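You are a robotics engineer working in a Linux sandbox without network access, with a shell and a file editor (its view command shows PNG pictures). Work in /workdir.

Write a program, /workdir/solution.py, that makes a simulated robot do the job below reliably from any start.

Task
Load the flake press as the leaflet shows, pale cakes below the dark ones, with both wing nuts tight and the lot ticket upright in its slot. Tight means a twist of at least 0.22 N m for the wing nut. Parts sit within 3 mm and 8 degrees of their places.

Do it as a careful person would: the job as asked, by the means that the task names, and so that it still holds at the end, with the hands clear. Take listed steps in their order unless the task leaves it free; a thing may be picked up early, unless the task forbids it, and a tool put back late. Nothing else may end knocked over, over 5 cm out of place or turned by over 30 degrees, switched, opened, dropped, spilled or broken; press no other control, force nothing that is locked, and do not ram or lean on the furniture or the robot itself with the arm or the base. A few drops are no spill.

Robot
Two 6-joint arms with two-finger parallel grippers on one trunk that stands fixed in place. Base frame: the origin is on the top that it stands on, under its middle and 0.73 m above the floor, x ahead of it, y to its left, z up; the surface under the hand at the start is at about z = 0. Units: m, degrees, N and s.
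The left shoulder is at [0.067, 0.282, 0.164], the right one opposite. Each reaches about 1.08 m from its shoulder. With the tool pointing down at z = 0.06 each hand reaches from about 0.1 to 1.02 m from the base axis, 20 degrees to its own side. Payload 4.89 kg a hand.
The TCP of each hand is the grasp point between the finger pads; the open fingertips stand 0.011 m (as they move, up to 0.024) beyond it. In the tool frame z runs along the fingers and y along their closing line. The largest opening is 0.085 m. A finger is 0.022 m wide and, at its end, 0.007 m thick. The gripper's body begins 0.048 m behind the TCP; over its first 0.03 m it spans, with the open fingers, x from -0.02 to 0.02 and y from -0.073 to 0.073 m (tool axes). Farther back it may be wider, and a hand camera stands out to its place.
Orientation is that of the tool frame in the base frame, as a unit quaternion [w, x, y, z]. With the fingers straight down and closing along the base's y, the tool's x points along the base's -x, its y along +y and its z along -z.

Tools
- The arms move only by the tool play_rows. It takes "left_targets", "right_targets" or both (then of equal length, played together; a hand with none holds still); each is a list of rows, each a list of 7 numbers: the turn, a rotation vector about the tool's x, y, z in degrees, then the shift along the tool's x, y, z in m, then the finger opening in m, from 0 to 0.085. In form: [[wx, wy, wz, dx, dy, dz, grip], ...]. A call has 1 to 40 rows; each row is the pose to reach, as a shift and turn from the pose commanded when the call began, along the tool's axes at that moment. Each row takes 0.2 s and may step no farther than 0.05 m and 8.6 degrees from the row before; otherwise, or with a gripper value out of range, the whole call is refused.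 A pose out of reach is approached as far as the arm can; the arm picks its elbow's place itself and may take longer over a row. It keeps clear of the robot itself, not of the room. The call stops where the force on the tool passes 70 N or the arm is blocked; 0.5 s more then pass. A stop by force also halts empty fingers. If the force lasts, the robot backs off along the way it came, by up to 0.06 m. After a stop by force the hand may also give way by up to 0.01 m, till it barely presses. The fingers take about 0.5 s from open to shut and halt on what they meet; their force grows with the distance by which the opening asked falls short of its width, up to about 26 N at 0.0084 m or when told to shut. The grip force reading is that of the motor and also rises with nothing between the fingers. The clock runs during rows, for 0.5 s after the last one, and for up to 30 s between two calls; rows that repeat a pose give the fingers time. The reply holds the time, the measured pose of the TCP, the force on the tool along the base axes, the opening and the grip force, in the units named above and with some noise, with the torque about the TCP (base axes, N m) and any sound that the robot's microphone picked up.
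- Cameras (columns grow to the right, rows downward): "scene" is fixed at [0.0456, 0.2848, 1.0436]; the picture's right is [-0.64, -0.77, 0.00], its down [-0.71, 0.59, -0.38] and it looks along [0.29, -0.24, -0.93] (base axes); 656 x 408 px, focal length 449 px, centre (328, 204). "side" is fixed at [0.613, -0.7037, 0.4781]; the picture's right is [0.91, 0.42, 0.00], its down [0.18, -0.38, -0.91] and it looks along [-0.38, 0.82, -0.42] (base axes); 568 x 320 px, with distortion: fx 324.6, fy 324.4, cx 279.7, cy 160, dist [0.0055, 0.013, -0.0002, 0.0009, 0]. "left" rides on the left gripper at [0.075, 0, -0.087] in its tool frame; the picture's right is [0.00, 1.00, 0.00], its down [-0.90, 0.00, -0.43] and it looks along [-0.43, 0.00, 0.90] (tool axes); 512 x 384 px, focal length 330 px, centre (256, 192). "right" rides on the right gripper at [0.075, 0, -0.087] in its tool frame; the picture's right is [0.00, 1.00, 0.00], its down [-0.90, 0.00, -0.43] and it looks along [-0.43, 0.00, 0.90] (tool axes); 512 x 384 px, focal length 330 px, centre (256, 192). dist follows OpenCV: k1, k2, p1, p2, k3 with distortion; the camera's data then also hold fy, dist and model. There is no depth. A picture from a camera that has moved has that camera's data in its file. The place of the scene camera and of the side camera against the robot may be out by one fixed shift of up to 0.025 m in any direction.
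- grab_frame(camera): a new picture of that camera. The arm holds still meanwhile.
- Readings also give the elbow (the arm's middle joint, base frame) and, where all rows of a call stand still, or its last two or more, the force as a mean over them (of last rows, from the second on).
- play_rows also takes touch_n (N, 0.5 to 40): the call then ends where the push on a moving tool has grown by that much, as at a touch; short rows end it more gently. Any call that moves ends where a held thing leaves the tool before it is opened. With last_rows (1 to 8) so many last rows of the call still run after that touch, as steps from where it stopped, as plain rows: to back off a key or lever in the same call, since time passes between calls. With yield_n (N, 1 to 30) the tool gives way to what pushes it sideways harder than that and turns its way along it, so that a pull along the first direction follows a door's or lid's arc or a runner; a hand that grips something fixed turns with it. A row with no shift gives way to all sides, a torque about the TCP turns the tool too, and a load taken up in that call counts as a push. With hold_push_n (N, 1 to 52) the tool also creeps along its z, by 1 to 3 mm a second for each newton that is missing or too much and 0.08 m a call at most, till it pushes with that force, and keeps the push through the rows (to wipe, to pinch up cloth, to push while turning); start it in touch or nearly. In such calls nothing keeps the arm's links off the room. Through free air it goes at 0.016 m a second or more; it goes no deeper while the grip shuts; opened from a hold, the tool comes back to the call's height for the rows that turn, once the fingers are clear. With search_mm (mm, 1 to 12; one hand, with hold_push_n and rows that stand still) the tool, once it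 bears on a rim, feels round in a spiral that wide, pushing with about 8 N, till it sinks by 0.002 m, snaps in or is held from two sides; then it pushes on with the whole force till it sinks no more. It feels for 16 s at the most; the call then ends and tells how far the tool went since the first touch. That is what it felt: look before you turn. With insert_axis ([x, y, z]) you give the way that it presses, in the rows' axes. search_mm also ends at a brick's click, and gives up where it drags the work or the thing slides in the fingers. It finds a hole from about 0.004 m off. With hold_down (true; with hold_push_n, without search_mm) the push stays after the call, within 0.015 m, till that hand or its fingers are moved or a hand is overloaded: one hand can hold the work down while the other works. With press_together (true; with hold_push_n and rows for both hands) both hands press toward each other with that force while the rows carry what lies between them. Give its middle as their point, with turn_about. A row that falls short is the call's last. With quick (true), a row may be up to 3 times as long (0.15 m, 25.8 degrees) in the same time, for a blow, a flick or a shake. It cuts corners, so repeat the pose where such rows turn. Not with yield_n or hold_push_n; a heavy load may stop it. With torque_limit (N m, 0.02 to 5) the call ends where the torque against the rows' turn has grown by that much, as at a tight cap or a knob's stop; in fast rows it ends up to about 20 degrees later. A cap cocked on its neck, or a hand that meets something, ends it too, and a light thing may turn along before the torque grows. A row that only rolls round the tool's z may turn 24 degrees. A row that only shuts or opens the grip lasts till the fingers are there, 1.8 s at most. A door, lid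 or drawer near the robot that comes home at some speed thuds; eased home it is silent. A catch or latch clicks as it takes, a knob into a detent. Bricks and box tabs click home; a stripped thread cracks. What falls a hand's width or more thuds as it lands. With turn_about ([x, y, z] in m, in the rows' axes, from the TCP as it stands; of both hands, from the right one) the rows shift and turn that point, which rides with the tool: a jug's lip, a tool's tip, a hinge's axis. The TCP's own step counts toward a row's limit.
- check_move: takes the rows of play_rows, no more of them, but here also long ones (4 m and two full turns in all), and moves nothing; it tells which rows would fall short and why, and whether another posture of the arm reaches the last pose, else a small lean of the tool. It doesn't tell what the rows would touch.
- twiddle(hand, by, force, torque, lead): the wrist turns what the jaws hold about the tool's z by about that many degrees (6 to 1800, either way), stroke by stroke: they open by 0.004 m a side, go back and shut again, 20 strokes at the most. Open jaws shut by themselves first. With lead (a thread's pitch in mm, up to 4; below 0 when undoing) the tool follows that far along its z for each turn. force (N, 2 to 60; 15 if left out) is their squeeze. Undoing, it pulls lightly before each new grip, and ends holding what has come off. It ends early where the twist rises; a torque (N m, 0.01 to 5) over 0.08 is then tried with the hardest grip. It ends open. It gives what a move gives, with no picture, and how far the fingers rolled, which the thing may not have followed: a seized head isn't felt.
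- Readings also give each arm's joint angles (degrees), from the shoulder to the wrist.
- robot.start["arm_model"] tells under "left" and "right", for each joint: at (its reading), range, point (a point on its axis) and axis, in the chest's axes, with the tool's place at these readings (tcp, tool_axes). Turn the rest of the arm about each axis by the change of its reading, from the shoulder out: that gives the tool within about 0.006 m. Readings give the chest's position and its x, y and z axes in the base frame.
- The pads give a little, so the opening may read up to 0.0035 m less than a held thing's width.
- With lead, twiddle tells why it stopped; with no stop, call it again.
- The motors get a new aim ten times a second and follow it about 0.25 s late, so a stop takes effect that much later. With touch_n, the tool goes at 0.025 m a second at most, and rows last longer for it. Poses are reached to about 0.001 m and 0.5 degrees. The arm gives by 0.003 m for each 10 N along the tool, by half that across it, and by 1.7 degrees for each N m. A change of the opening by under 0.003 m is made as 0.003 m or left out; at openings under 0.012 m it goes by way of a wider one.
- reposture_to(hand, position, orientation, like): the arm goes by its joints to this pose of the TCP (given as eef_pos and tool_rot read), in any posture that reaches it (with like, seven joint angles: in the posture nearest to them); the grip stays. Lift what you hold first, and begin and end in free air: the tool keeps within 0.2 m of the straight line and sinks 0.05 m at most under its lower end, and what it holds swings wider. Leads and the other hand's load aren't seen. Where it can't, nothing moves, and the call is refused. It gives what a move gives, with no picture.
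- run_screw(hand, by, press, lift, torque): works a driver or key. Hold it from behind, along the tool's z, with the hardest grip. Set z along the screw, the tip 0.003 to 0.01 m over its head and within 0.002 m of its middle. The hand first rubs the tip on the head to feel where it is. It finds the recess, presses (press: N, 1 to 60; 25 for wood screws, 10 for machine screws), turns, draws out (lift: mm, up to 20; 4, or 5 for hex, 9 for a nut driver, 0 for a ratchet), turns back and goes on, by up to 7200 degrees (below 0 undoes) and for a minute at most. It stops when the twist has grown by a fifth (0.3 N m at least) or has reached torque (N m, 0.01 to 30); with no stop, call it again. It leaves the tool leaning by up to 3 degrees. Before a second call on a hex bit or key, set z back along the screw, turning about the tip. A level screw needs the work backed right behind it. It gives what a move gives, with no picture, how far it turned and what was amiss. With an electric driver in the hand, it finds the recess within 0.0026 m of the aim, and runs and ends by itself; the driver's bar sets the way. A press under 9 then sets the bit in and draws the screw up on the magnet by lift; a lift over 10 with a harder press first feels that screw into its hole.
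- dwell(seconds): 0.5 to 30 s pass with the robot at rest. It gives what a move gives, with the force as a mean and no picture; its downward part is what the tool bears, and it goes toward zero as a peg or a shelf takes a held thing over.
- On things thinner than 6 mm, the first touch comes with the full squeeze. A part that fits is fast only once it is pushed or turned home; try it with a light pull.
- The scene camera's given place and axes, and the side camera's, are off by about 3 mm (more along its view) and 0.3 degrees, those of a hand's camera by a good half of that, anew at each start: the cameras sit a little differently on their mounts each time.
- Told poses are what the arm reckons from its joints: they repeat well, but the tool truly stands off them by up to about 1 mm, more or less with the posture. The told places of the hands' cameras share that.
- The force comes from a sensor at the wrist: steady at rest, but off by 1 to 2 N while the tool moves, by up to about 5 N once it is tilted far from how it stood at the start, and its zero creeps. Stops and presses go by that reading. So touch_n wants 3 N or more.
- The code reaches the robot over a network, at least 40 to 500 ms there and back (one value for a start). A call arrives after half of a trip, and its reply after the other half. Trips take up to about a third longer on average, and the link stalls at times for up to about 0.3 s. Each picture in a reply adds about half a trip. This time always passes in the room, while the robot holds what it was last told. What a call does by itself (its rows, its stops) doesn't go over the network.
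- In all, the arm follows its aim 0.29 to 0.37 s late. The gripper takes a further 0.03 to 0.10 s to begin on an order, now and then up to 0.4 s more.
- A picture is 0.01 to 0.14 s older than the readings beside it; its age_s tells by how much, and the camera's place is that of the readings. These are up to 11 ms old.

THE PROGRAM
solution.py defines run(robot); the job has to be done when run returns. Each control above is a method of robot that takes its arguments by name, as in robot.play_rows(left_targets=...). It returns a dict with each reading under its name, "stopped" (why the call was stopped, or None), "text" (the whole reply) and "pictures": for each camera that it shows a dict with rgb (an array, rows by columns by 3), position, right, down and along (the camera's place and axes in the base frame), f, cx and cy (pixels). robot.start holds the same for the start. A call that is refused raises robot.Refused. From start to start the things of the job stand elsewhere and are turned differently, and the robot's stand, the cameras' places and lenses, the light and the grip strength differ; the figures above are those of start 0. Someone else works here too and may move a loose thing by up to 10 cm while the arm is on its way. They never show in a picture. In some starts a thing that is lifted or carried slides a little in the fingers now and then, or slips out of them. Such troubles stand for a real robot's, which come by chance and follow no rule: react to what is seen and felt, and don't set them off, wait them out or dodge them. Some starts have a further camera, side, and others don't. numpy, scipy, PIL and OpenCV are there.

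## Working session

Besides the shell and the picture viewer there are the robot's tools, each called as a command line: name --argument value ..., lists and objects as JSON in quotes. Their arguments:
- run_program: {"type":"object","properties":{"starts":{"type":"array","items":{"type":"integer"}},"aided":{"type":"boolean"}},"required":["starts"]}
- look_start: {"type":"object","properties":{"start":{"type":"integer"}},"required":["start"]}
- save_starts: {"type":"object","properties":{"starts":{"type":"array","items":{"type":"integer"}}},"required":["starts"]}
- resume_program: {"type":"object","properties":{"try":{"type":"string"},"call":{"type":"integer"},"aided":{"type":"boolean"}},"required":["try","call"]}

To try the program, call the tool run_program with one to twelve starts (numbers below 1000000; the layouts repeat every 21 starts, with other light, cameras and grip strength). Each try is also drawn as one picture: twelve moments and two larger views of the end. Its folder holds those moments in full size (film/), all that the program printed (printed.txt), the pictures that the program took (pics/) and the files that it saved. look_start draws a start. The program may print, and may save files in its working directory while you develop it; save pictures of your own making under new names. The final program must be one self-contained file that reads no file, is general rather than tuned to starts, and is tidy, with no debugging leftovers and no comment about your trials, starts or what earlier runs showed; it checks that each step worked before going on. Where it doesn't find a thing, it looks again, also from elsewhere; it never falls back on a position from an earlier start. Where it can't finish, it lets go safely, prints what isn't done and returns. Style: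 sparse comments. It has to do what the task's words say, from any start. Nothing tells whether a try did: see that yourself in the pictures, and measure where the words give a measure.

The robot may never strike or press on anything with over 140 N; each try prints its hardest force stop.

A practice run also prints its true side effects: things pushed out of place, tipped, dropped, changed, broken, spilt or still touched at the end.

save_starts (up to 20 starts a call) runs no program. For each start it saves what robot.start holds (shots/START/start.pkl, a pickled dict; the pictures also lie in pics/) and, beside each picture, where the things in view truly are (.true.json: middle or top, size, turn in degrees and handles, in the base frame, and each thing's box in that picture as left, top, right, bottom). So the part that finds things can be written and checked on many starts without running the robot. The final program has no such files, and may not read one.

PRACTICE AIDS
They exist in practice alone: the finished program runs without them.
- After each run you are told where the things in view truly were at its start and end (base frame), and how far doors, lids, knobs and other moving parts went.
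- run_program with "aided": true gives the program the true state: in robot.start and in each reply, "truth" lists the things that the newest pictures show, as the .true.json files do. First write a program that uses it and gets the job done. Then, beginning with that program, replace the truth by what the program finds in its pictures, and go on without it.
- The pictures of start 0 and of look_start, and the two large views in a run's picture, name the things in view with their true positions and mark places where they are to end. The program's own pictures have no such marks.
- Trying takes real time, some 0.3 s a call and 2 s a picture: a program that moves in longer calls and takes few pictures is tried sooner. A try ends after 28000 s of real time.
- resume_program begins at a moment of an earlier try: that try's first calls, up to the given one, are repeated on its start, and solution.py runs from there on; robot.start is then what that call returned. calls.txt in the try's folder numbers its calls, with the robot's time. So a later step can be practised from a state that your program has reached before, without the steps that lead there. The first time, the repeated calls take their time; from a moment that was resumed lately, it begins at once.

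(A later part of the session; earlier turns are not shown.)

run_program --starts '[500011,500012,500013,500014,500015,500016,500017,500018,500019,500020]'

```text
start 500011: the program ran to its end; ended at 1420 s after 808 calls; force stops 0; side effects: none; picture: runs/057_start500011/film.png
truly, at the start (base frame, m): press bed middle [0.315, -0.027, 0.065], turned -14.0 degrees; pale leaf cake middle [0.196, 0.306, 0.018], turned -69.0 degrees; dark leaf cake middle [0.202, 0.139, 0.019], turned -130.0 degrees; parting plate middle [0.312, -0.185, 0.023], turned -90.0 degrees; follower block middle [0.44, 0.241, 0.023], turned -56.0 degrees; die spring middle [0.299, 0.13, 0.024], turned -152.0 degrees; pale leaf cake middle [0.352, 0.31, 0.019], turned -102.0 degrees; dark leaf cake middle [0.315, 0.215, 0.019], turned -85.0 degrees; parting plate middle [0.312, -0.27, 0.023], turned -90.0 degrees; follower block middle [0.424, 0.151, 0.025], turned -61.0 degrees; die spring middle [0.224, 0.213, 0.024], turned 79.0 degrees; yoke bar middle [0.4, -0.25, 0.017], turned -90.0 degrees; lot ticket middle [0.315, -0.335, 0.036], turned 180.0 degrees; wing nut middle [0.266, -0.343, 0.022], turned -17.0 degrees; wing nut middle [0.225, -0.192, 0.022], turned -91.0 degrees; flake press leaflet middle [0.604, 0.054, 0.133], turned -90.0 degrees
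truly, at the end (base frame, m): press bed middle [0.315, -0.028, 0.065], turned -14.0 degrees; pale leaf cake middle [0.35, -0.037, 0.026], turned 166.0 degrees; dark leaf cake middle [0.28, -0.02, 0.047], turned -104.0 degrees; parting plate middle [0.28, -0.02, 0.036], turned -104.0 degrees; follower block middle [0.35, -0.037, 0.069], turned -104.0 degrees; die spring middle [0.4, -0.05, 0.108], turned -172.0 degrees; pale leaf cake middle [0.281, -0.019, 0.026], turned -104.0 degrees; dark leaf cake middle [0.35, -0.037, 0.047], turned -104.0 degrees; parting plate middle [0.35, -0.037, 0.036], turned 165.0 degrees; follower block middle [0.28, -0.02, 0.069], turned -14.0 degrees; die spring middle [0.229, -0.006, 0.108], turned 56.0 degrees; yoke bar middle [0.315, -0.029, 0.089], turned 166.0 degrees; lot ticket middle [0.305, -0.064, 0.043], turned 166.0 degrees; wing nut middle [0.401, -0.05, 0.131], turned 170.0 degrees; wing nut middle [0.228, -0.006, 0.131], turned -96.0 degrees; filter flannel middle [0.425, -0.503, 0.02], its own corners [[0.413, -0.508, 0.001], [0.348, -0.59, 0.01], [0.378, -0.591, 0.041], [0.547, -0.441, 0.001]], 26% lying open
The press is loaded.

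start 500012: the program ran to its end; ended at 1333 s after 819 calls; force stops 0; side effects: none; picture: runs/057_start500012/film.png
truly, at the start (base frame, m): press bed middle [0.335, -0.021, 0.065], turned 32.0 degrees; pale leaf cake middle [0.233, 0.319, 0.019], turned 114.0 degrees; dark leaf cake middle [0.315, 0.3, 0.019], turned -95.0 degrees; parting plate middle [0.312, -0.185, 0.023], turned -90.0 degrees; follower block middle [0.397, 0.3, 0.025], turned -90.0 degrees; die spring middle [0.22, 0.122, 0.024], turned -151.0 degrees; pale leaf cake middle [0.222, 0.218, 0.019], turned -118.0 degrees; dark leaf cake middle [0.315, 0.215, 0.019], turned -85.0 degrees; parting plate middle [0.312, -0.27, 0.023], turned -90.0 degrees; follower block middle [0.428, 0.223, 0.025], turned 167.0 degrees; die spring middle [0.386, 0.133, 0.024], turned 3.0 degrees; yoke bar middle [0.4, -0.25, 0.017], turned -90.0 degrees; lot ticket middle [0.315, -0.335, 0.036], turned 180.0 degrees; wing nut middle [0.21, -0.205, 0.022], turned 175.0 degrees; wing nut middle [0.215, -0.249, 0.022], turned 53.0 degrees; flake press leaflet middle [0.61, -0.024, 0.133], turned -92.0 degrees
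truly, at the end (base frame, m): press bed middle [0.335, -0.021, 0.065], turned 31.0 degrees; pale leaf cake middle [0.305, -0.04, 0.026], turned -148.0 degrees; dark leaf cake middle [0.365, -0.002, 0.047], turned -59.0 degrees; parting plate middle [0.304, -0.039, 0.036], turned -59.0 degrees; follower block middle [0.366, -0.001, 0.069], turned -58.0 degrees; die spring middle [0.259, -0.068, 0.108], turned -173.0 degrees; pale leaf cake middle [0.365, -0.001, 0.026], turned 122.0 degrees; dark leaf cake middle [0.305, -0.039, 0.047], turned -58.0 degrees; parting plate middle [0.366, -0.001, 0.036], turned -149.0 degrees; follower block middle [0.304, -0.039, 0.069], turned -148.0 degrees; die spring middle [0.411, 0.026, 0.108], turned 5.0 degrees; yoke bar middle [0.335, -0.02, 0.089], turned -149.0 degrees; lot ticket middle [0.354, -0.052, 0.043], turned -149.0 degrees; wing nut middle [0.411, 0.026, 0.131], turned 11.0 degrees; wing nut middle [0.259, -0.067, 0.131], turned 97.0 degrees; filter flannel middle [0.425, -0.503, 0.02], its own corners [[0.413, -0.508, 0.001], [0.348, -0.59, 0.01], [0.378, -0.591, 0.041], [0.547, -0.441, 0.001]], 26% lying open
The press is loaded.

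start 500013: the program ran to its end; ended at 2197 s after 1179 calls; force stops 0; side effects: none; picture: runs/057_start500013/film.png
truly, at the start (base frame, m): press bed middle [0.275, -0.016, 0.065], turned 157.0 degrees; pale leaf cake middle [0.205, 0.318, 0.019], turned -15.0 degrees; dark leaf cake middle [0.315, 0.3, 0.019], turned -95.0 degrees; parting plate middle [0.312, -0.185, 0.023], turned -90.0 degrees; follower block middle [0.397, 0.3, 0.025], turned -90.0 degrees; die spring middle [0.326, 0.152, 0.024], turned 75.0 degrees; pale leaf cake middle [0.202, 0.164, 0.019], turned 135.0 degrees; dark leaf cake middle [0.315, 0.215, 0.019], turned -85.0 degrees; parting plate middle [0.312, -0.27, 0.023], turned -90.0 degrees; follower block middle [0.397, 0.215, 0.025], turned -90.0 degrees; die spring middle [0.217, 0.231, 0.024], turned 151.0 degrees; yoke bar middle [0.4, -0.25, 0.017], turned -90.0 degrees; lot ticket middle [0.315, -0.335, 0.036], turned 180.0 degrees; wing nut middle [0.233, -0.19, 0.022], turned 90.0 degrees; wing nut middle [0.237, -0.322, 0.022], turned -39.0 degrees; flake press leaflet middle [0.594, 0.049, 0.133], turned -85.0 degrees
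truly, at the end (base frame, m): press bed middle [0.275, -0.016, 0.065], turned 157.0 degrees; pale leaf cake middle [0.241, -0.002, 0.026], turned -23.0 degrees; dark leaf cake middle [0.309, -0.031, 0.047], turned -113.0 degrees; parting plate middle [0.242, -0.003, 0.036], turned -113.0 degrees; follower block middle [0.309, -0.031, 0.069], turned -113.0 degrees; die spring middle [0.326, 0.152, 0.024], turned 75.0 degrees; pale leaf cake middle [0.308, -0.031, 0.026], turned -23.0 degrees; dark leaf cake middle [0.242, -0.003, 0.047], turned -113.0 degrees; parting plate middle [0.309, -0.031, 0.036], turned 157.0 degrees; follower block middle [0.242, -0.003, 0.069], turned -113.0 degrees; die spring middle [0.217, 0.231, 0.024], turned 151.0 degrees; yoke bar middle [0.479, -0.247, 0.014], turned -90.0 degrees; lot ticket middle [0.315, -0.335, 0.036], turned 180.0 degrees; wing nut middle [0.233, -0.19, 0.022], turned 90.0 degrees; wing nut middle [0.237, -0.322, 0.022], turned -39.0 degrees; filter flannel middle [0.425, -0.503, 0.02], its own corners [[0.413, -0.508, 0.001], [0.348, -0.59, 0.01], [0.378, -0.591, 0.041], [0.547, -0.441, 0.001]], 26% lying open
Setback: the yoke bar has slipped out of the fingers.
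Setback: the yoke bar has slipped out of the fingers.
Setback: the yoke bar has slipped out of the fingers.
Not done: 1 x yoke bar not in place, 2 x die spring not in place, 2 x wing nut not in place, 1 x lot ticket not in place, wing nuts not tight

start 500014: the program ran to its end; ended at 1749 s after 937 calls; force stops 0; side effects: none; picture: runs/057_start500014/film.png
truly, at the start (base frame, m): press bed middle [0.357, 0.109, 0.065], turned 176.0 degrees; pale leaf cake middle [0.316, 0.304, 0.019], turned -18.0 degrees; dark leaf cake middle [0.336, 0.4, 0.019], turned 130.0 degrees; parting plate middle [0.312, -0.085, 0.023], turned -90.0 degrees; follower block middle [0.428, 0.392, 0.025], turned -11.0 degrees; die spring middle [0.399, 0.244, 0.024], turned -144.0 degrees; pale leaf cake middle [0.204, 0.22, 0.019], turned 148.0 degrees; dark leaf cake middle [0.228, 0.311, 0.019], turned 22.0 degrees; parting plate middle [0.312, -0.17, 0.023], turned -90.0 degrees; follower block middle [0.397, 0.315, 0.025], turned -90.0 degrees; die spring middle [0.326, 0.187, 0.009], turned -179.0 degrees; yoke bar middle [0.428, -0.177, 0.017], turned 87.0 degrees; lot ticket middle [0.315, -0.235, 0.036], turned -180.0 degrees; wing nut middle [0.255, -0.106, 0.022], turned -98.0 degrees; wing nut middle [0.374, -0.238, 0.022], turned 52.0 degrees; flake press leaflet middle [0.583, 0.082, 0.133], turned -91.0 degrees
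truly, at the end (base frame, m): press bed middle [0.356, 0.109, 0.065], turned 176.0 degrees; pale leaf cake middle [0.32, 0.111, 0.026], turned -4.0 degrees; dark leaf cake middle [0.392, 0.107, 0.047], turned 86.0 degrees; parting plate middle [0.32, 0.112, 0.036], turned -94.0 degrees; follower block middle [0.392, 0.106, 0.069], turned -4.0 degrees; die spring middle [0.266, 0.115, 0.108], turned -172.0 degrees; pale leaf cake middle [0.392, 0.106, 0.026], turned -94.0 degrees; dark leaf cake middle [0.32, 0.112, 0.047], turned 86.0 degrees; parting plate middle [0.391, 0.108, 0.036], turned 176.0 degrees; follower block middle [0.32, 0.112, 0.069], turned -94.0 degrees; die spring middle [0.445, 0.103, 0.108], turned 153.0 degrees; yoke bar middle [0.356, 0.108, 0.089], turned -4.0 degrees; lot ticket middle [0.358, 0.147, 0.043], turned 176.0 degrees; wing nut middle [0.267, 0.115, 0.131], turned 3.0 degrees; wing nut middle [0.445, 0.103, 0.131], turned 106.0 degrees; filter flannel middle [0.425, -0.403, 0.02], its own corners [[0.413, -0.408, 0.001], [0.348, -0.49, 0.01], [0.378, -0.491, 0.041], [0.548, -0.341, 0.001]], 26% lying open
Setback: the fingers met something on their way to the pale cake.
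The press is loaded.

start 500015: the program ran to its end; ended at 1549 s after 815 calls; force stops 0; side effects: none; picture: runs/057_start500015/film.png
truly, at the start (base frame, m): press bed middle [0.263, -0.002, 0.065], turned -26.0 degrees; pale leaf cake middle [0.219, 0.334, 0.019], turned -150.0 degrees; dark leaf cake middle [0.312, 0.311, 0.019], turned -94.0 degrees; parting plate middle [0.312, -0.185, 0.023], turned -90.0 degrees; follower block middle [0.422, 0.307, 0.025], turned -159.0 degrees; die spring middle [0.227, 0.152, 0.024], turned 155.0 degrees; pale leaf cake middle [0.236, 0.259, 0.019], turned -2.0 degrees; dark leaf cake middle [0.313, 0.226, 0.019], turned -84.0 degrees; parting plate middle [0.312, -0.27, 0.023], turned -90.0 degrees; follower block middle [0.319, 0.151, 0.025], turned 126.0 degrees; die spring middle [0.392, 0.165, 0.024], turned 12.0 degrees; yoke bar middle [0.436, -0.193, 0.015], turned 98.0 degrees; lot ticket middle [0.315, -0.335, 0.036], turned 180.0 degrees; wing nut middle [0.23, -0.308, 0.022], turned 125.0 degrees; wing nut middle [0.219, -0.25, 0.022], turned 18.0 degrees; flake press leaflet middle [0.607, -0.027, 0.133], turned -93.0 degrees
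truly, at the end (base frame, m): press bed middle [0.263, -0.003, 0.065], turned -26.0 degrees; pale leaf cake middle [0.23, 0.013, 0.026], turned -116.0 degrees; dark leaf cake middle [0.296, -0.019, 0.047], turned -116.0 degrees; parting plate middle [0.231, 0.013, 0.036], turned -116.0 degrees; follower block middle [0.296, -0.019, 0.069], turned 154.0 degrees; die spring middle [0.183, 0.036, 0.108], turned 132.0 degrees; pale leaf cake middle [0.296, -0.02, 0.026], turned 154.0 degrees; dark leaf cake middle [0.23, 0.013, 0.047], turned -26.0 degrees; parting plate middle [0.296, -0.019, 0.036], turned 154.0 degrees; follower block middle [0.231, 0.013, 0.069], turned 154.0 degrees; die spring middle [0.343, -0.042, 0.108], turned -13.0 degrees; yoke bar middle [0.263, -0.003, 0.089], turned 154.0 degrees; lot ticket middle [0.246, -0.037, 0.043], turned 155.0 degrees; wing nut middle [0.343, -0.042, 0.131], turned -4.0 degrees; wing nut middle [0.183, 0.036, 0.131], turned 118.0 degrees; filter flannel middle [0.425, -0.503, 0.02], its own corners [[0.413, -0.508, 0.001], [0.348, -0.59, 0.01], [0.378, -0.591, 0.041], [0.547, -0.441, 0.001]], 26% lying open
The press is loaded.

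start 500016: the program ran to its end; ended at 1439 s after 840 calls; force stops 0; side effects: none; picture: runs/057_start500016/film.png
truly, at the start (base frame, m): press bed middle [0.338, -0.063, 0.065], turned -90.0 degrees; pale leaf cake middle [0.218, 0.241, 0.019], turned 0.0 degrees; dark leaf cake middle [0.315, 0.25, 0.019], turned -95.0 degrees; parting plate middle [0.312, -0.235, 0.023], turned -90.0 degrees; follower block middle [0.44, 0.24, 0.022], turned 103.0 degrees; die spring middle [0.282, 0.069, 0.024], turned 80.0 degrees; pale leaf cake middle [0.234, 0.146, 0.019], turned 110.0 degrees; dark leaf cake middle [0.328, 0.176, 0.019], turned -57.0 degrees; parting plate middle [0.312, -0.32, 0.023], turned -90.0 degrees; follower block middle [0.422, 0.117, 0.025], turned -144.0 degrees; die spring middle [0.334, 0.093, 0.024], turned 27.0 degrees; yoke bar middle [0.4, -0.3, 0.017], turned -90.0 degrees; lot ticket middle [0.315, -0.385, 0.036], turned 180.0 degrees; wing nut middle [0.203, -0.385, 0.022], turned 66.0 degrees; wing nut middle [0.171, -0.312, 0.007], turned -87.0 degrees; flake press leaflet middle [0.585, -0.094, 0.133], turned -91.0 degrees
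truly, at the end (base frame, m): press bed middle [0.337, -0.063, 0.065], turned -89.0 degrees; pale leaf cake middle [0.336, -0.027, 0.026], turned -89.0 degrees; dark leaf cake middle [0.337, -0.099, 0.047], turned -179.0 degrees; parting plate middle [0.337, -0.098, 0.036], turned 1.0 degrees; follower block middle [0.337, -0.098, 0.069], turned 1.0 degrees; die spring middle [0.338, -0.152, 0.108], turned 69.0 degrees; pale leaf cake middle [0.338, -0.099, 0.026], turned -89.0 degrees; dark leaf cake middle [0.336, -0.026, 0.047], turned -89.0 degrees; parting plate middle [0.336, -0.026, 0.036], turned 91.0 degrees; follower block middle [0.337, -0.026, 0.069], turned -179.0 degrees; die spring middle [0.336, 0.026, 0.108], turned 23.0 degrees; yoke bar middle [0.338, -0.063, 0.089], turned 91.0 degrees; lot ticket middle [0.299, -0.063, 0.043], turned -89.0 degrees; wing nut middle [0.335, 0.026, 0.131], turned 95.0 degrees; wing nut middle [0.338, -0.152, 0.131], turned 82.0 degrees; filter flannel middle [0.425, -0.553, 0.02], its own corners [[0.413, -0.558, 0.001], [0.348, -0.64, 0.01], [0.378, -0.641, 0.041], [0.548, -0.491, 0.001]], 26% lying open
The press is loaded.

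start 500017: the program ran to its end; ended at 1581 s after 841 calls; force stops 0; side effects: none; picture: runs/057_start500017/film.png
truly, at the start (base frame, m): press bed middle [0.327, 0.074, 0.065], turned 20.0 degrees; pale leaf cake middle [0.205, 0.394, 0.019], turned -30.0 degrees; dark leaf cake middle [0.3, 0.38, 0.019], turned 158.0 degrees; parting plate middle [0.312, -0.085, 0.023], turned -90.0 degrees; follower block middle [0.415, 0.37, 0.025], turned -58.0 degrees; die spring middle [0.244, 0.187, 0.009], turned 0.0 degrees; pale leaf cake middle [0.206, 0.276, 0.019], turned -12.0 degrees; dark leaf cake middle [0.338, 0.273, 0.019], turned -88.0 degrees; parting plate middle [0.312, -0.17, 0.023], turned -90.0 degrees; follower block middle [0.444, 0.212, 0.021], turned 0.0 degrees; die spring middle [0.285, 0.264, 0.024], turned -21.0 degrees; yoke bar middle [0.4, -0.15, 0.017], turned -90.0 degrees; lot ticket middle [0.315, -0.235, 0.036], turned 180.0 degrees; wing nut middle [0.217, -0.086, 0.022], turned -130.0 degrees; wing nut middle [0.254, -0.242, 0.022], turned -89.0 degrees; flake press leaflet middle [0.595, 0.056, 0.133], turned -87.0 degrees
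truly, at the end (base frame, m): press bed middle [0.327, 0.073, 0.065], turned 20.0 degrees; pale leaf cake middle [0.361, 0.085, 0.026], turned -160.0 degrees; dark leaf cake middle [0.361, 0.085, 0.047], turned 110.0 degrees; parting plate middle [0.294, 0.061, 0.036], turned -70.0 degrees; follower block middle [0.361, 0.085, 0.069], turned -70.0 degrees; die spring middle [0.243, 0.043, 0.108], turned 27.0 degrees; pale leaf cake middle [0.293, 0.061, 0.026], turned 20.0 degrees; dark leaf cake middle [0.293, 0.06, 0.047], turned -70.0 degrees; parting plate middle [0.361, 0.085, 0.036], turned -160.0 degrees; follower block middle [0.294, 0.061, 0.069], turned 20.0 degrees; die spring middle [0.41, 0.103, 0.108], turned -37.0 degrees; yoke bar middle [0.327, 0.073, 0.089], turned -160.0 degrees; lot ticket middle [0.34, 0.038, 0.043], turned -160.0 degrees; wing nut middle [0.411, 0.104, 0.131], turned 10.0 degrees; wing nut middle [0.243, 0.043, 0.131], turned 118.0 degrees; filter flannel middle [0.425, -0.403, 0.02], its own corners [[0.413, -0.408, 0.001], [0.348, -0.49, 0.01], [0.378, -0.491, 0.041], [0.547, -0.341, 0.001]], 26% lying open
The press is loaded.

start 500018: the program ran to its end; ended at 1533 s after 888 calls; force stops 0; side effects: none; picture: runs/057_start500018/film.png
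truly, at the start (base frame, m): press bed middle [0.284, 0.095, 0.065], turned 173.0 degrees; pale leaf cake middle [0.226, 0.404, 0.019], turned -93.0 degrees; dark leaf cake middle [0.308, 0.408, 0.019], turned -93.0 degrees; parting plate middle [0.312, -0.071, 0.023], turned -88.0 degrees; follower block middle [0.386, 0.429, 0.025], turned -52.0 degrees; die spring middle [0.342, 0.27, 0.024], turned -81.0 degrees; pale leaf cake middle [0.192, 0.276, 0.018], turned 153.0 degrees; dark leaf cake middle [0.312, 0.323, 0.019], turned -83.0 degrees; parting plate middle [0.314, -0.155, 0.023], turned -88.0 degrees; follower block middle [0.441, 0.265, 0.022], turned 92.0 degrees; die spring middle [0.367, 0.31, 0.024], turned 35.0 degrees; yoke bar middle [0.402, -0.133, 0.017], turned -88.0 degrees; lot ticket middle [0.319, -0.22, 0.036], turned -178.0 degrees; wing nut middle [0.259, -0.043, 0.022], turned 78.0 degrees; wing nut middle [0.177, -0.175, 0.007], turned -86.0 degrees; flake press leaflet middle [0.58, 0.088, 0.133], turned -91.0 degrees
truly, at the end (base frame, m): press bed middle [0.284, 0.095, 0.065], turned 173.0 degrees; pale leaf cake middle [0.248, 0.1, 0.026], turned -97.0 degrees; dark leaf cake middle [0.32, 0.091, 0.047], turned -97.0 degrees; parting plate middle [0.249, 0.1, 0.036], turned -97.0 degrees; follower block middle [0.32, 0.091, 0.069], turned -97.0 degrees; die spring middle [0.373, 0.085, 0.108], turned -120.0 degrees; pale leaf cake middle [0.319, 0.091, 0.026], turned -7.0 degrees; dark leaf cake middle [0.249, 0.1, 0.047], turned -97.0 degrees; parting plate middle [0.319, 0.091, 0.036], turned 173.0 degrees; follower block middle [0.249, 0.099, 0.069], turned 83.0 degrees; die spring middle [0.196, 0.106, 0.107],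 turned 0.0 degrees; yoke bar middle [0.283, 0.096, 0.089], turned 173.0 degrees; lot ticket middle [0.289, 0.132, 0.043], turned 173.0 degrees; wing nut middle [0.196, 0.106, 0.131], turned 81.0 degrees; wing nut middle [0.372, 0.084, 0.132], turned -160.0 degrees; filter flannel middle [0.425, -0.403, 0.02], its own corners [[0.413, -0.408, 0.001], [0.348, -0.49, 0.01], [0.378, -0.491, 0.041], [0.548, -0.341, 0.001]], 26% lying open
The press is loaded.

start 500019: the program ran to its end; ended at 1482 s after 890 calls; force stops 0; side effects: none; picture: runs/057_start500019/film.png
truly, at the start (base frame, m): press bed middle [0.303, 0.059, 0.065], turned -159.0 degrees; pale leaf cake middle [0.216, 0.39, 0.019], turned -27.0 degrees; dark leaf cake middle [0.208, 0.228, 0.019], turned 46.0 degrees; parting plate middle [0.312, -0.085, 0.023], turned -90.0 degrees; follower block middle [0.305, 0.34, 0.025], turned -170.0 degrees; die spring middle [0.401, 0.269, 0.024], turned 57.0 degrees; pale leaf cake middle [0.233, 0.315, 0.019], turned -85.0 degrees; dark leaf cake middle [0.331, 0.246, 0.019], turned -125.0 degrees; parting plate middle [0.312, -0.17, 0.023], turned -90.0 degrees; follower block middle [0.412, 0.213, 0.025], turned 8.0 degrees; die spring middle [0.29, 0.411, 0.024], turned -145.0 degrees; yoke bar middle [0.4, -0.15, 0.017], turned -90.0 degrees; lot ticket middle [0.315, -0.235, 0.036], turned 180.0 degrees; wing nut middle [0.18, -0.172, 0.009], turned -91.0 degrees; wing nut middle [0.258, -0.205, 0.022], turned -79.0 degrees; flake press leaflet middle [0.586, 0.041, 0.133], turned -90.0 degrees
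truly, at the end (base frame, m): press bed middle [0.303, 0.058, 0.065], turned -159.0 degrees; pale leaf cake middle [0.269, 0.046, 0.026], turned 21.0 degrees; dark leaf cake middle [0.269, 0.045, 0.047], turned 111.0 degrees; parting plate middle [0.269, 0.046, 0.036], turned -69.0 degrees; follower block middle [0.269, 0.045, 0.069], turned -159.0 degrees; die spring middle [0.387, 0.089, 0.108], turned 40.0 degrees; pale leaf cake middle [0.336, 0.071, 0.026], turned 111.0 degrees; dark leaf cake middle [0.337, 0.071, 0.047], turned -159.0 degrees; parting plate middle [0.337, 0.071, 0.036], turned -159.0 degrees; follower block middle [0.336, 0.071, 0.069], turned 111.0 degrees; die spring middle [0.219, 0.026, 0.108], turned 128.0 degrees; yoke bar middle [0.304, 0.059, 0.089], turned -159.0 degrees; lot ticket middle [0.29, 0.094, 0.043], turned -159.0 degrees; wing nut middle [0.386, 0.09, 0.131], turned -76.0 degrees; wing nut middle [0.22, 0.027, 0.131], turned 27.0 degrees; filter flannel middle [0.425, -0.403, 0.02], its own corners [[0.413, -0.408, 0.001], [0.348, -0.49, 0.01], [0.378, -0.491, 0.041], [0.548, -0.341, 0.001]], 26% lying open
Setback: the dark cake has slipped out of the fingers.
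The press is loaded.

start 500020: the program ran to its end; ended at 1540 s after 856 calls; force stops 0; side effects: none; picture: runs/057_start500020/film.png
truly, at the start (base frame, m): press bed middle [0.288, -0.028, 0.065], turned 19.0 degrees; pale leaf cake middle [0.215, 0.316, 0.019], turned 152.0 degrees; dark leaf cake middle [0.306, 0.308, 0.019], turned -89.0 degrees; parting plate middle [0.308, -0.179, 0.023], turned -88.0 degrees; follower block middle [0.383, 0.342, 0.025], turned 74.0 degrees; die spring middle [0.328, 0.171, 0.024], turned 31.0 degrees; pale leaf cake middle [0.211, 0.155, 0.019], turned 50.0 degrees; dark leaf cake middle [0.314, 0.224, 0.019], turned -79.0 degrees; parting plate middle [0.311, -0.264, 0.023], turned -88.0 degrees; follower block middle [0.425, 0.25, 0.025], turned 161.0 degrees; die spring middle [0.413, 0.162, 0.024], turned -155.0 degrees; yoke bar middle [0.398, -0.241, 0.017], turned -88.0 degrees; lot ticket middle [0.317, -0.329, 0.036], turned -178.0 degrees; wing nut middle [0.238, -0.21, 0.022], turned -130.0 degrees; wing nut middle [0.234, -0.321, 0.022], turned -51.0 degrees; flake press leaflet middle [0.584, -0.083, 0.133], turned -88.0 degrees
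truly, at the end (base frame, m): press bed middle [0.288, -0.03, 0.065], turned 19.0 degrees; pale leaf cake middle [0.255, -0.041, 0.026], turned -161.0 degrees; dark leaf cake middle [0.323, -0.018, 0.047], turned -71.0 degrees; parting plate middle [0.255, -0.041, 0.036], turned -71.0 degrees; follower block middle [0.322, -0.017, 0.069], turned 109.0 degrees; die spring middle [0.373, 0.0, 0.108], turned 17.0 degrees; pale leaf cake middle [0.323, -0.018, 0.026], turned -71.0 degrees; dark leaf cake middle [0.255, -0.041, 0.047], turned -71.0 degrees; parting plate middle [0.323, -0.018, 0.036], turned -161.0 degrees; follower block middle [0.255, -0.041, 0.069], turned -161.0 degrees; die spring middle [0.205, -0.058, 0.108], turned 159.0 degrees; yoke bar middle [0.288, -0.029, 0.089], turned -161.0 degrees; lot ticket middle [0.301, -0.065, 0.043], turned -161.0 degrees; wing nut middle [0.372, 0.0, 0.131], turned -10.0 degrees; wing nut middle [0.204, -0.059, 0.131], turned 89.0 degrees; filter flannel middle [0.425, -0.503, 0.02], its own corners [[0.413, -0.508, 0.001], [0.348, -0.59, 0.01], [0.378, -0.591, 0.041], [0.547, -0.441, 0.001]], 26% lying open
Setback: the dark cake has been moved.
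The press is loaded.
```

View /workdir/runs/057_start500013/film.png

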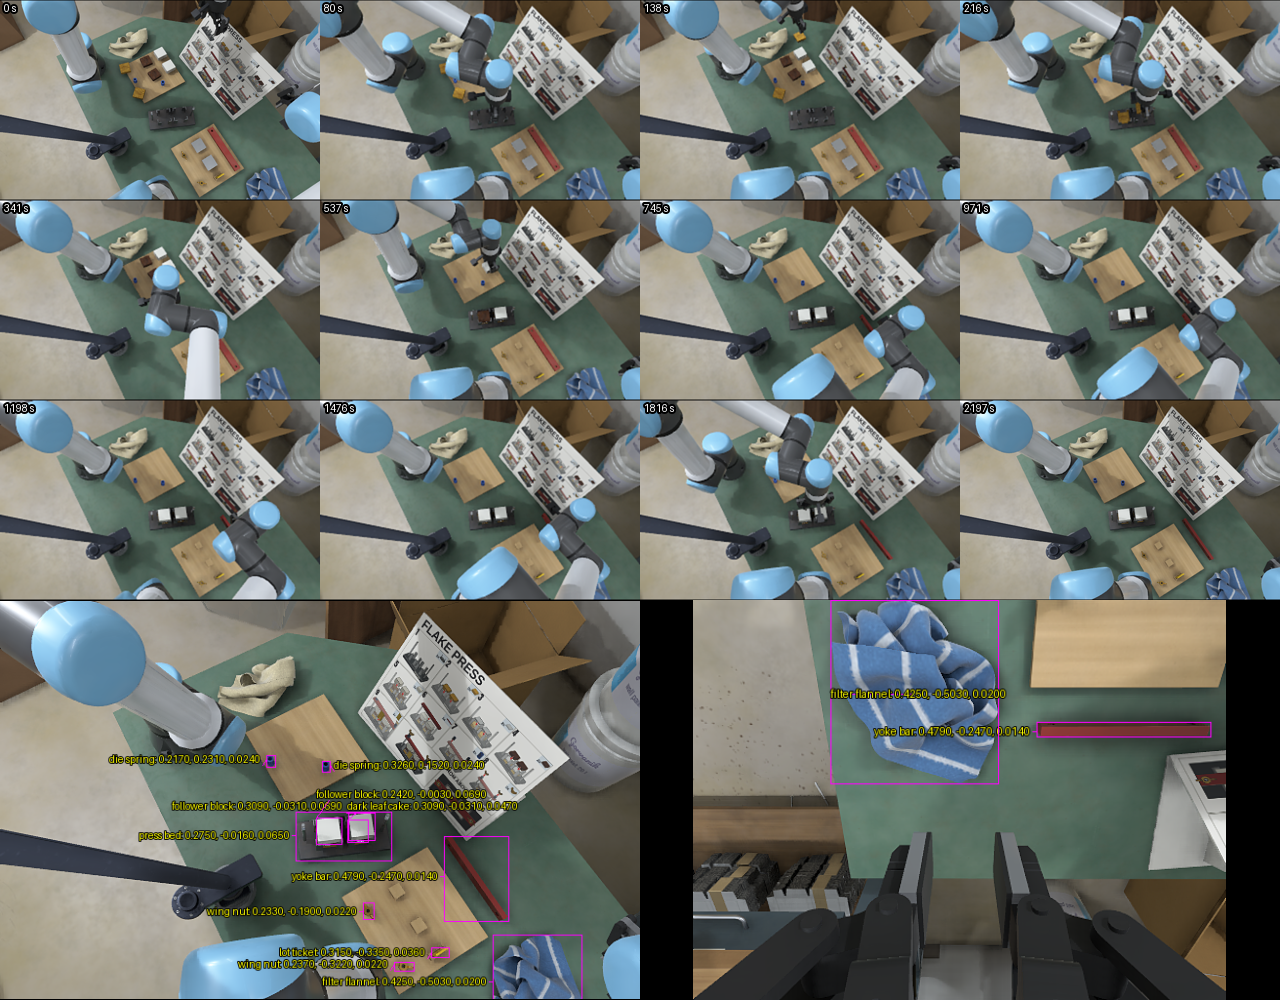

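```bash
cd /workdir; sed -n 880,1150p solution.py
```

```text
            _, pixels, patch, view, mask = max(spots, key=lambda spot: spot[0])
            part = recognise([k for k in kinds if COLOURS[k] == colour], view, pixels, views, known + found, floor)
            fresh = [part] if part and part.score > sure and not any(overlap(part, p) for p in known + found) else []
            found += fresh
            if not fresh:
                mask[patch] = 0
    return sorted(found, key=lambda part: -part.score)


def on_bench(point):
    return 0.04 < point[0] < 0.66 and abs(point[1]) < 0.64


def overlap(part, other):
    return other.kind != 'press' and (np.abs(carry(inv(other.T), part.T[:3, 3])) < other.shape.size / 2).all()


def stand_under(part):
    """Points of the pedestal or the holder that a plate or the ticket is laid out on."""
    if part.kind == 'parting plate' and part.foot > (BOARD_TOP + 5) * MM:
        half, top = (13, 13), part.foot
    elif part.slotted:
        half, top = (19, 8), part.foot + 0.012
    else:
        return []
    grid = box(*(np.linspace(-h, h, 10) for h in half), [0]) * MM
    return carry(shift(*part.T[:2, 3], top) @ turn(Z, heading(part.T[:3, 0])), grid)


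# ---------------------------------------------------------------- planning

STACK = ('pale cake', 'parting plate', 'dark cake', 'follower block', 'yoke bar', 'die spring', 'wing nut')
ON_STUD = ('die spring', 'wing nut')
DEPTHS = {  # how far below a part's middle the fingertips go, best first, in mm
    'pale cake': (5, 3, 1, -1, -3), 'dark cake': (6, 4, 2, 0, -2), 'parting plate': (5, 3.5, 2, 1.4),
    'follower block': (7, 3, -1, -4, -7), 'yoke bar': (4, 2.5, 1), 'die spring': (7, 4, 0, -4),
    'wing nut': (9, 8, 7, 6, 5, 4), 'lot ticket': (-15, -17.5, -19, -20.5),
}
LOWEST_TIPS = {'pale cake': 25, 'lot ticket': GUIDE_TOP + 1.5}  # any lower, and the fingers would come down on the guides
AS_IT_LAY = 200  # the cost of setting a part down without standing it up
Grasp = namedtuple('Grasp', 'cost T width opening')
Plan = namedtuple('Plan', 'cost goal end')


class Obstacles:
    def __init__(self, groups, boards):
        self.points = np.vstack([points for points, _ in groups])
        self.margins = np.concatenate([np.full(len(points), margin) for points, margin in groups])
        self.boards = boards

    def floor(self, points):
        over = [(np.abs(carry(inv(T), points)[:, :2]) < BOARD_HALF + 0.003).all(1) for T in self.boards]
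        return BOARD_TOP * MM * np.any([np.zeros(len(points)), *over], axis=0)


def seat(kind, end):
    """Where a part belongs, in the press's frame."""
    height = SHAPES[kind].size[2] / 2 + BED_TOP * MM
    if kind == 'lot ticket':
        return shift(0, SLOT_Y * MM, height)
    x = 0 if kind == 'yoke bar' else STUD_X if kind in ON_STUD else POCKET_X
    return shift(end * x * MM, 0, height + sum(SHAPES[k].size[2] for k in STACK[:STACK.index(kind)]))


def stances(kind):
    """The turns of a part that leave it standing as it should."""
    step = 15 if kind in ON_STUD else 180 if kind in ('yoke bar', 'lot ticket') else 90
    flips = (0,) if kind in ('wing nut', 'lot ticket') else (0, 180)
    return [turn(Z, yaw) @ turn(X, flip) for flip in flips for yaw in range(0, 360, step)]


def closing_lines(part):
    x, y, z = part.T[:3, :3].T
    if part.kind in ON_STUD and not part.upright:
        lines = [unit(np.cross(z, Z))] + [z] * (part.kind == 'die spring')
    elif part.kind == 'die spring':
        lines = [np.cos(a) * x + np.sin(a) * y for a in np.radians(np.arange(0, 180, 15))]
    else:
        lines = [y] if part.slotted else [x, y, z]
    return [s * c for c in lines for s in (1, -1) if abs(c[2]) < 0.5]


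def grasps(hand, part, ground, failed):
    """All the ways in which this hand can take the part where it lies, best first; those like a failed one come late."""
    found, obstacles = [], ground.obstacles
    corners = carry(part.T, part.shape.corners)
    for closing in closing_lines(part):
        width = np.ptp(corners @ closing)
        if width > 0.07:
            continue
        up = part.T[:3, 2] if part.upright else unit(Z - closing * closing[2])
        centre, depths = part.T[:3, 3], np.array(DEPTHS[part.kind]) * MM
        if part.kind == 'wing nut' and width > 0.03:  # by its wing tips
            centre = carry(part.T, 0.0058 * Z) - 0.015 * abs(part.T[2, 0]) * Z
        if not part.upright:
            deepest = min(((centre - corners) @ up).max() - 0.9 * MM, 0.009)
            depths = deepest - (np.array([0, 0.5]) if deepest < 0.004 else np.arange(5)) * MM
        pointed = part.kind in ON_STUD or part.kind == 'lot ticket' and width > 0.01
        square = pose(centre, np.column_stack([np.cross(closing, -up), closing, -up]))
        if part.kind == 'yoke bar':
            square = square @ shift(x=0.018)  # brings one of its holes under the camera
        for pitch in (0, 5, -5, 12, -12, 20, -20, 27, -27, 34, -34, 41, -41, 48, -48):
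            aimed = square @ turn(Y, pitch)
            lean = angle(aimed[:3, 2], -Z)
            if lean > 52 or abs(pitch) > 20 and part.kind == 'yoke bar':
                continue
            from_behind = part.kind == 'wing nut' and angle(aimed[:3, 2], part.T[:3, 2]) < 45
            aside = pointed * (0.01 if from_behind else 0.008) * min(1, abs(pitch) / 30)  # the pads' lower corners grip
            for (i, depth), spare in itertools.product(enumerate(depths), (0.016, 0.008)):
                bite = (depth - (0.011 - aside) * abs(np.sin(np.radians(pitch)))) / np.cos(np.radians(pitch))
                T = aimed @ shift(x=aside * np.sign(pitch), z=bite - fingertip(width))
                if hand.posture(T)[0] < 0:
                    break
                if hand.room(T, obstacles, width) < 0:
                    continue
                room = min(hand.room(T @ shift(z=-back), obstacles, width + spare) for back in (0.045, 0.025, 0.01, 0))
                if room > 0:
                    cost = 0.3 * lean + abs(pitch) + 4 * i + 6 * (spare < 0.01) + 4 * max(0, 2 - room / MM)
                    cost += 60 * sum(turned(T, other) < 20 for other in failed) + 2 * ground.brushes(T, width + spare)
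                    found.append(Grasp(cost + 0.01 * abs(hand.posture(T)[1]), T, width, width + spare))
                    break
    return sorted(found, key=lambda grasp: grasp.cost)


def fitting(hand, load, width, press, ends, obstacles, bound=np.inf):
    """The best way to bring a part, held like this, to its seat."""
    best = None
    kind = load.kind
    if kind == 'wing nut' and width > 0.03:
        return None
    limit = 3 if kind == 'wing nut' else 6 if kind in STACK[:3] else 21
    for end, stance in itertools.product(ends, stances(kind)):
        goal = press @ seat(kind, end) @ stance
        tips = carry(goal @ inv(load.T), hand_corners(width)[:2])[..., 2].min()
        goal = shift(z=max(0, LOWEST_TIPS.get(kind, 0) * MM - tips)) @ goal
        T = goal @ inv(load.T)
        lean = angle(T[:3, 2], -Z)
        if lean > limit or kind not in ON_STUD and abs(T[:3, 1] @ press[:3, 1]) < 0.9:
            continue
        roll = hand.posture(T)[1]
        cost = lean + (0.05 * abs(roll - 150) if kind == 'wing nut' else 0.02 * abs(roll)) + 0.5 * max(0, abs(roll) - 160)
        if cost < bound:
            room = min(hand.room(shift(z=up) @ T, obstacles, width + spare_in_press(kind))
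                       for up in (0, 0.015, 0.03, hover_height(goal, kind)))
            cost += 4 * max(0, 3 - room / MM)
            if room > 0 and cost < bound:
                best, bound = Plan(cost, goal, end), cost
    return best


def spare_in_press(kind):
    return 0 if kind == 'lot ticket' else 0.008


def hover_height(goal, kind):
    return STUD_TOP * MM + 0.018 - Part(kind, goal).foot


class Ground:
    """The bare stretches of the mat and of the boards."""

    def __init__(self, bare, obstacles):
        bare = bare.astype(np.uint8)
        self.clutter = cv2.morphologyEx(1 - bare, cv2.MORPH_OPEN, np.ones((13, 13), np.uint8))
        for T in obstacles.boards:
            bare[within(T, BOARD_HALF + 0.004) & ~within(T, BOARD_HALF - 0.004)] = 0
        bare[self.cells(obstacles.points)] = 0
        self.clear = cv2.distanceTransform(bare, cv2.DIST_L2, 5) * CELL
        self.obstacles = obstacles

    @staticmethod
    def cells(points):
        return tuple(((points[:, :2] - CHART[0, 0]) / CELL).round().astype(int).clip(0, np.array(CHART.shape[:2]) - 1).T)

    def brushes(self, T, gap):
        """How many corners of the hand would lie low over something of unknown height, such as a cloth."""
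        corners = carry(T, hand_corners(gap)).reshape(-1, 3)
        return np.count_nonzero(self.clutter[self.cells(corners[corners[:, 2] < CLOTH_TOP])])

    def spots(self, hand, part):
        """Roomy places near the part, where this hand can reach straight down."""
        places = CHART[::3, ::3].reshape(-1, 2)
        clear = self.clear[::3, ::3].ravel()
        worth = np.minimum(clear, 0.06 + 0.03 * (part.kind == 'yoke bar')) - 0.1 * norm(places - part.T[:2, 3], axis=1)
        spots = []
        for i in np.argsort(-worth):
            if clear[i] < np.sort(part.shape.size)[1] / 2 + 0.012 or any(norm(places[i] - p[:2]) < 0.04 for p in spots):
                continue
            spot = np.append(places[i], self.obstacles.floor(np.append(places[i], 0)[None]))
            if part.upright and not part.held and norm(places[i] - part.T[:2, 3]) < 0.03:
                continue
            if all(hand.room(pointing(spot + 0.026 * Z, yaw), self.obstacles, 0.06) > 0.003 for yaw in (-90, -45, 0, 45, 90)):
                spots.append(spot)
                if len(spots) == 8:
                    break
        return spots


def stagings(hand, load, width, was_up, spots, ground, bound=np.inf):
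    """Ways to set a held part down, best first: upright, or so that it tips upright, or else as it lay."""
    tips_back = {'wing nut': 44, 'die spring': 12}.get(load.kind, 0)
    x, _, z = load.T[:3, :3].T
    others = {'wing nut': [], 'lot ticket': [(100, x, 0), (100, -x, 0)]}.get(load.kind, [(0, -z, tips_back)])
    ways = []
    for price, up, slack in [(0, z, tips_back), *others, (AS_IT_LAY, was_up, 0)]:
        ideal = wrap(180 - np.degrees(np.arctan2(up[0], up[2])))
        for pitch in {np.clip(ideal, -limit, limit) for limit in (50, 56, 62, 68)}:
            if abs(up[1]) < 0.3 and abs(ideal - pitch) <= slack:
                cost = price + abs(ideal - pitch) + 0.2 * abs(pitch)
                ways += [(cost + rank + 0.01 * abs(yaw) + 30 * brushing, spot, yaw, pitch, brushing)
                         for rank, spot in enumerate(spots) for yaw in range(-180, 180, 30) for brushing in (False, True)]
    for cost, spot, yaw, pitch, brushing in sorted(ways, key=lambda way: way[0]):
        if cost >= bound:
            break
        R = pose(R=(pointing((0, 0, 0), yaw, pitch) @ load.T)[:3, :3])
        part = load.at(pose(spot - load.at(R).foot * Z) @ R)
        drop = max(0, spot[2] + 1.2 * MM - carry(part.T @ inv(load.T), hand_corners(width)[:2])[..., 2].min())
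        T = shift(z=drop) @ part.T @ inv(load.T)
        if drop >= 0.005 or brushing != any(ground.brushes(A, width) for A in (T, T @ shift(z=-0.045))):
            continue
        if abs(hand.posture(T)[1]) < 160 and ground.clear[ground.cells(part.skin)].min() > 0.008 and all(
                hand.room(A, ground.obstacles, width + 0.012) > 0 for A in (T, T @ shift(z=-0.045), shift(z=0.03) @ T)):
            yield Plan(cost, T @ load.T, None)


def drags(hand, part, ground):
    """Ways to draw a part to more room with the shut fingertips on its top, best first: (from, to)."""
    obstacles, skin = ground.obstacles, part.skin
    top = np.append(part.T[:2, 3], skin[norm(skin[:, :2] - part.T[:2, 3], axis=1) < 0.012, 2].max())

    def worth(step):
        reach = np.mean([hand.posture(pointing(top * (1, 1, 0) + step + 0.026 * Z, yaw))[0] > 0 for yaw in (-90, 0, 90)])
        return min(ground.clear[ground.cells(skin + step)].min(), 0.035) + 0.03 * reach - 0.1 * norm(step)

    def leeway(step):
        in_board = (skin[:, 2] < obstacles.floor(skin + step) - 2 * MM).mean()
        return np.array([min(part.distance(obstacles.points - step), 0.004), -0.02 * in_board])

    steps = [length * turn(Z, way)[:3, 0] for length in (0.02, 0.04, 0.06, 0.08) for way in range(0, 360, 15)]
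    for step in sorted(steps, key=worth, reverse=True):
        if all((leeway(t * step) > leeway(0 * step) - MM).all() for t in np.linspace(0.1, 1, 7)):
            for pitch, yaw in itertools.product((0, 12, -12, 24, -24), range(-90, 271, 30)):
                T = pointing(top, yaw, pitch) @ shift(x=0.009 * np.sign(pitch), z=-fingertip(0))
                if all(hand.room(pose(p) @ T, obstacles, 0) > 0.002 for p in (0 * step, step / 2, step, 0.03 * Z, step + 0.03 * Z)):
                    yield T, pose(step) @ T
                    break


def best_grasp(part, options, finish):
    """Of these grasps, the one that goes best with what is to follow, with the cost of both."""
    best, bound = None, np.inf
    for grasp in options:
        plan = grasp.cost < bound and finish(part.at(inv(grasp.T) @ part.T), grasp, bound - grasp.cost)
        if plan:
            bound = grasp.cost + plan.cost
            best = grasp._replace(cost=bound)
    return best


# ---------------------------------------------------------------- the job

ENDS = {kind: (0,) if kind in ('yoke bar', 'lot ticket') else (-1, 1) for kind in STACK + ('lot ticket',)}
OVERHEAD = turn(Z, 90) @ turn(X, 180) @ inv(CAMERA)
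LOOKOUTS = ((0.40, 0.34), (0.40, 0.10), (0.31, 0.16), (0.31, 0.42))
VIEWPOINTS = ((0, 25), (-80, -5), (0, -5), (80, -5), (-45, 55), (45, 55), (0, 55), (-45, 25), (-90, 55), (0, 40), (-45, 40))
NEAR = (6, 6, 0.01, 0.01, 0.01, 8)
PITCH = 0.00125
THREAD, RUN_DOWN = 2230, 1980  # degrees from a stud's top to the nut's seat, and how many of them run free
SNUG, TIGHT = 0.15, 0.36
MOST_SETBACKS, MOST_MOVES = 12, 60  # without progress
UNMEASURABLE = ValueError, IndexError, ArithmeticError, cv2.error  # from a picture that shows too little
```

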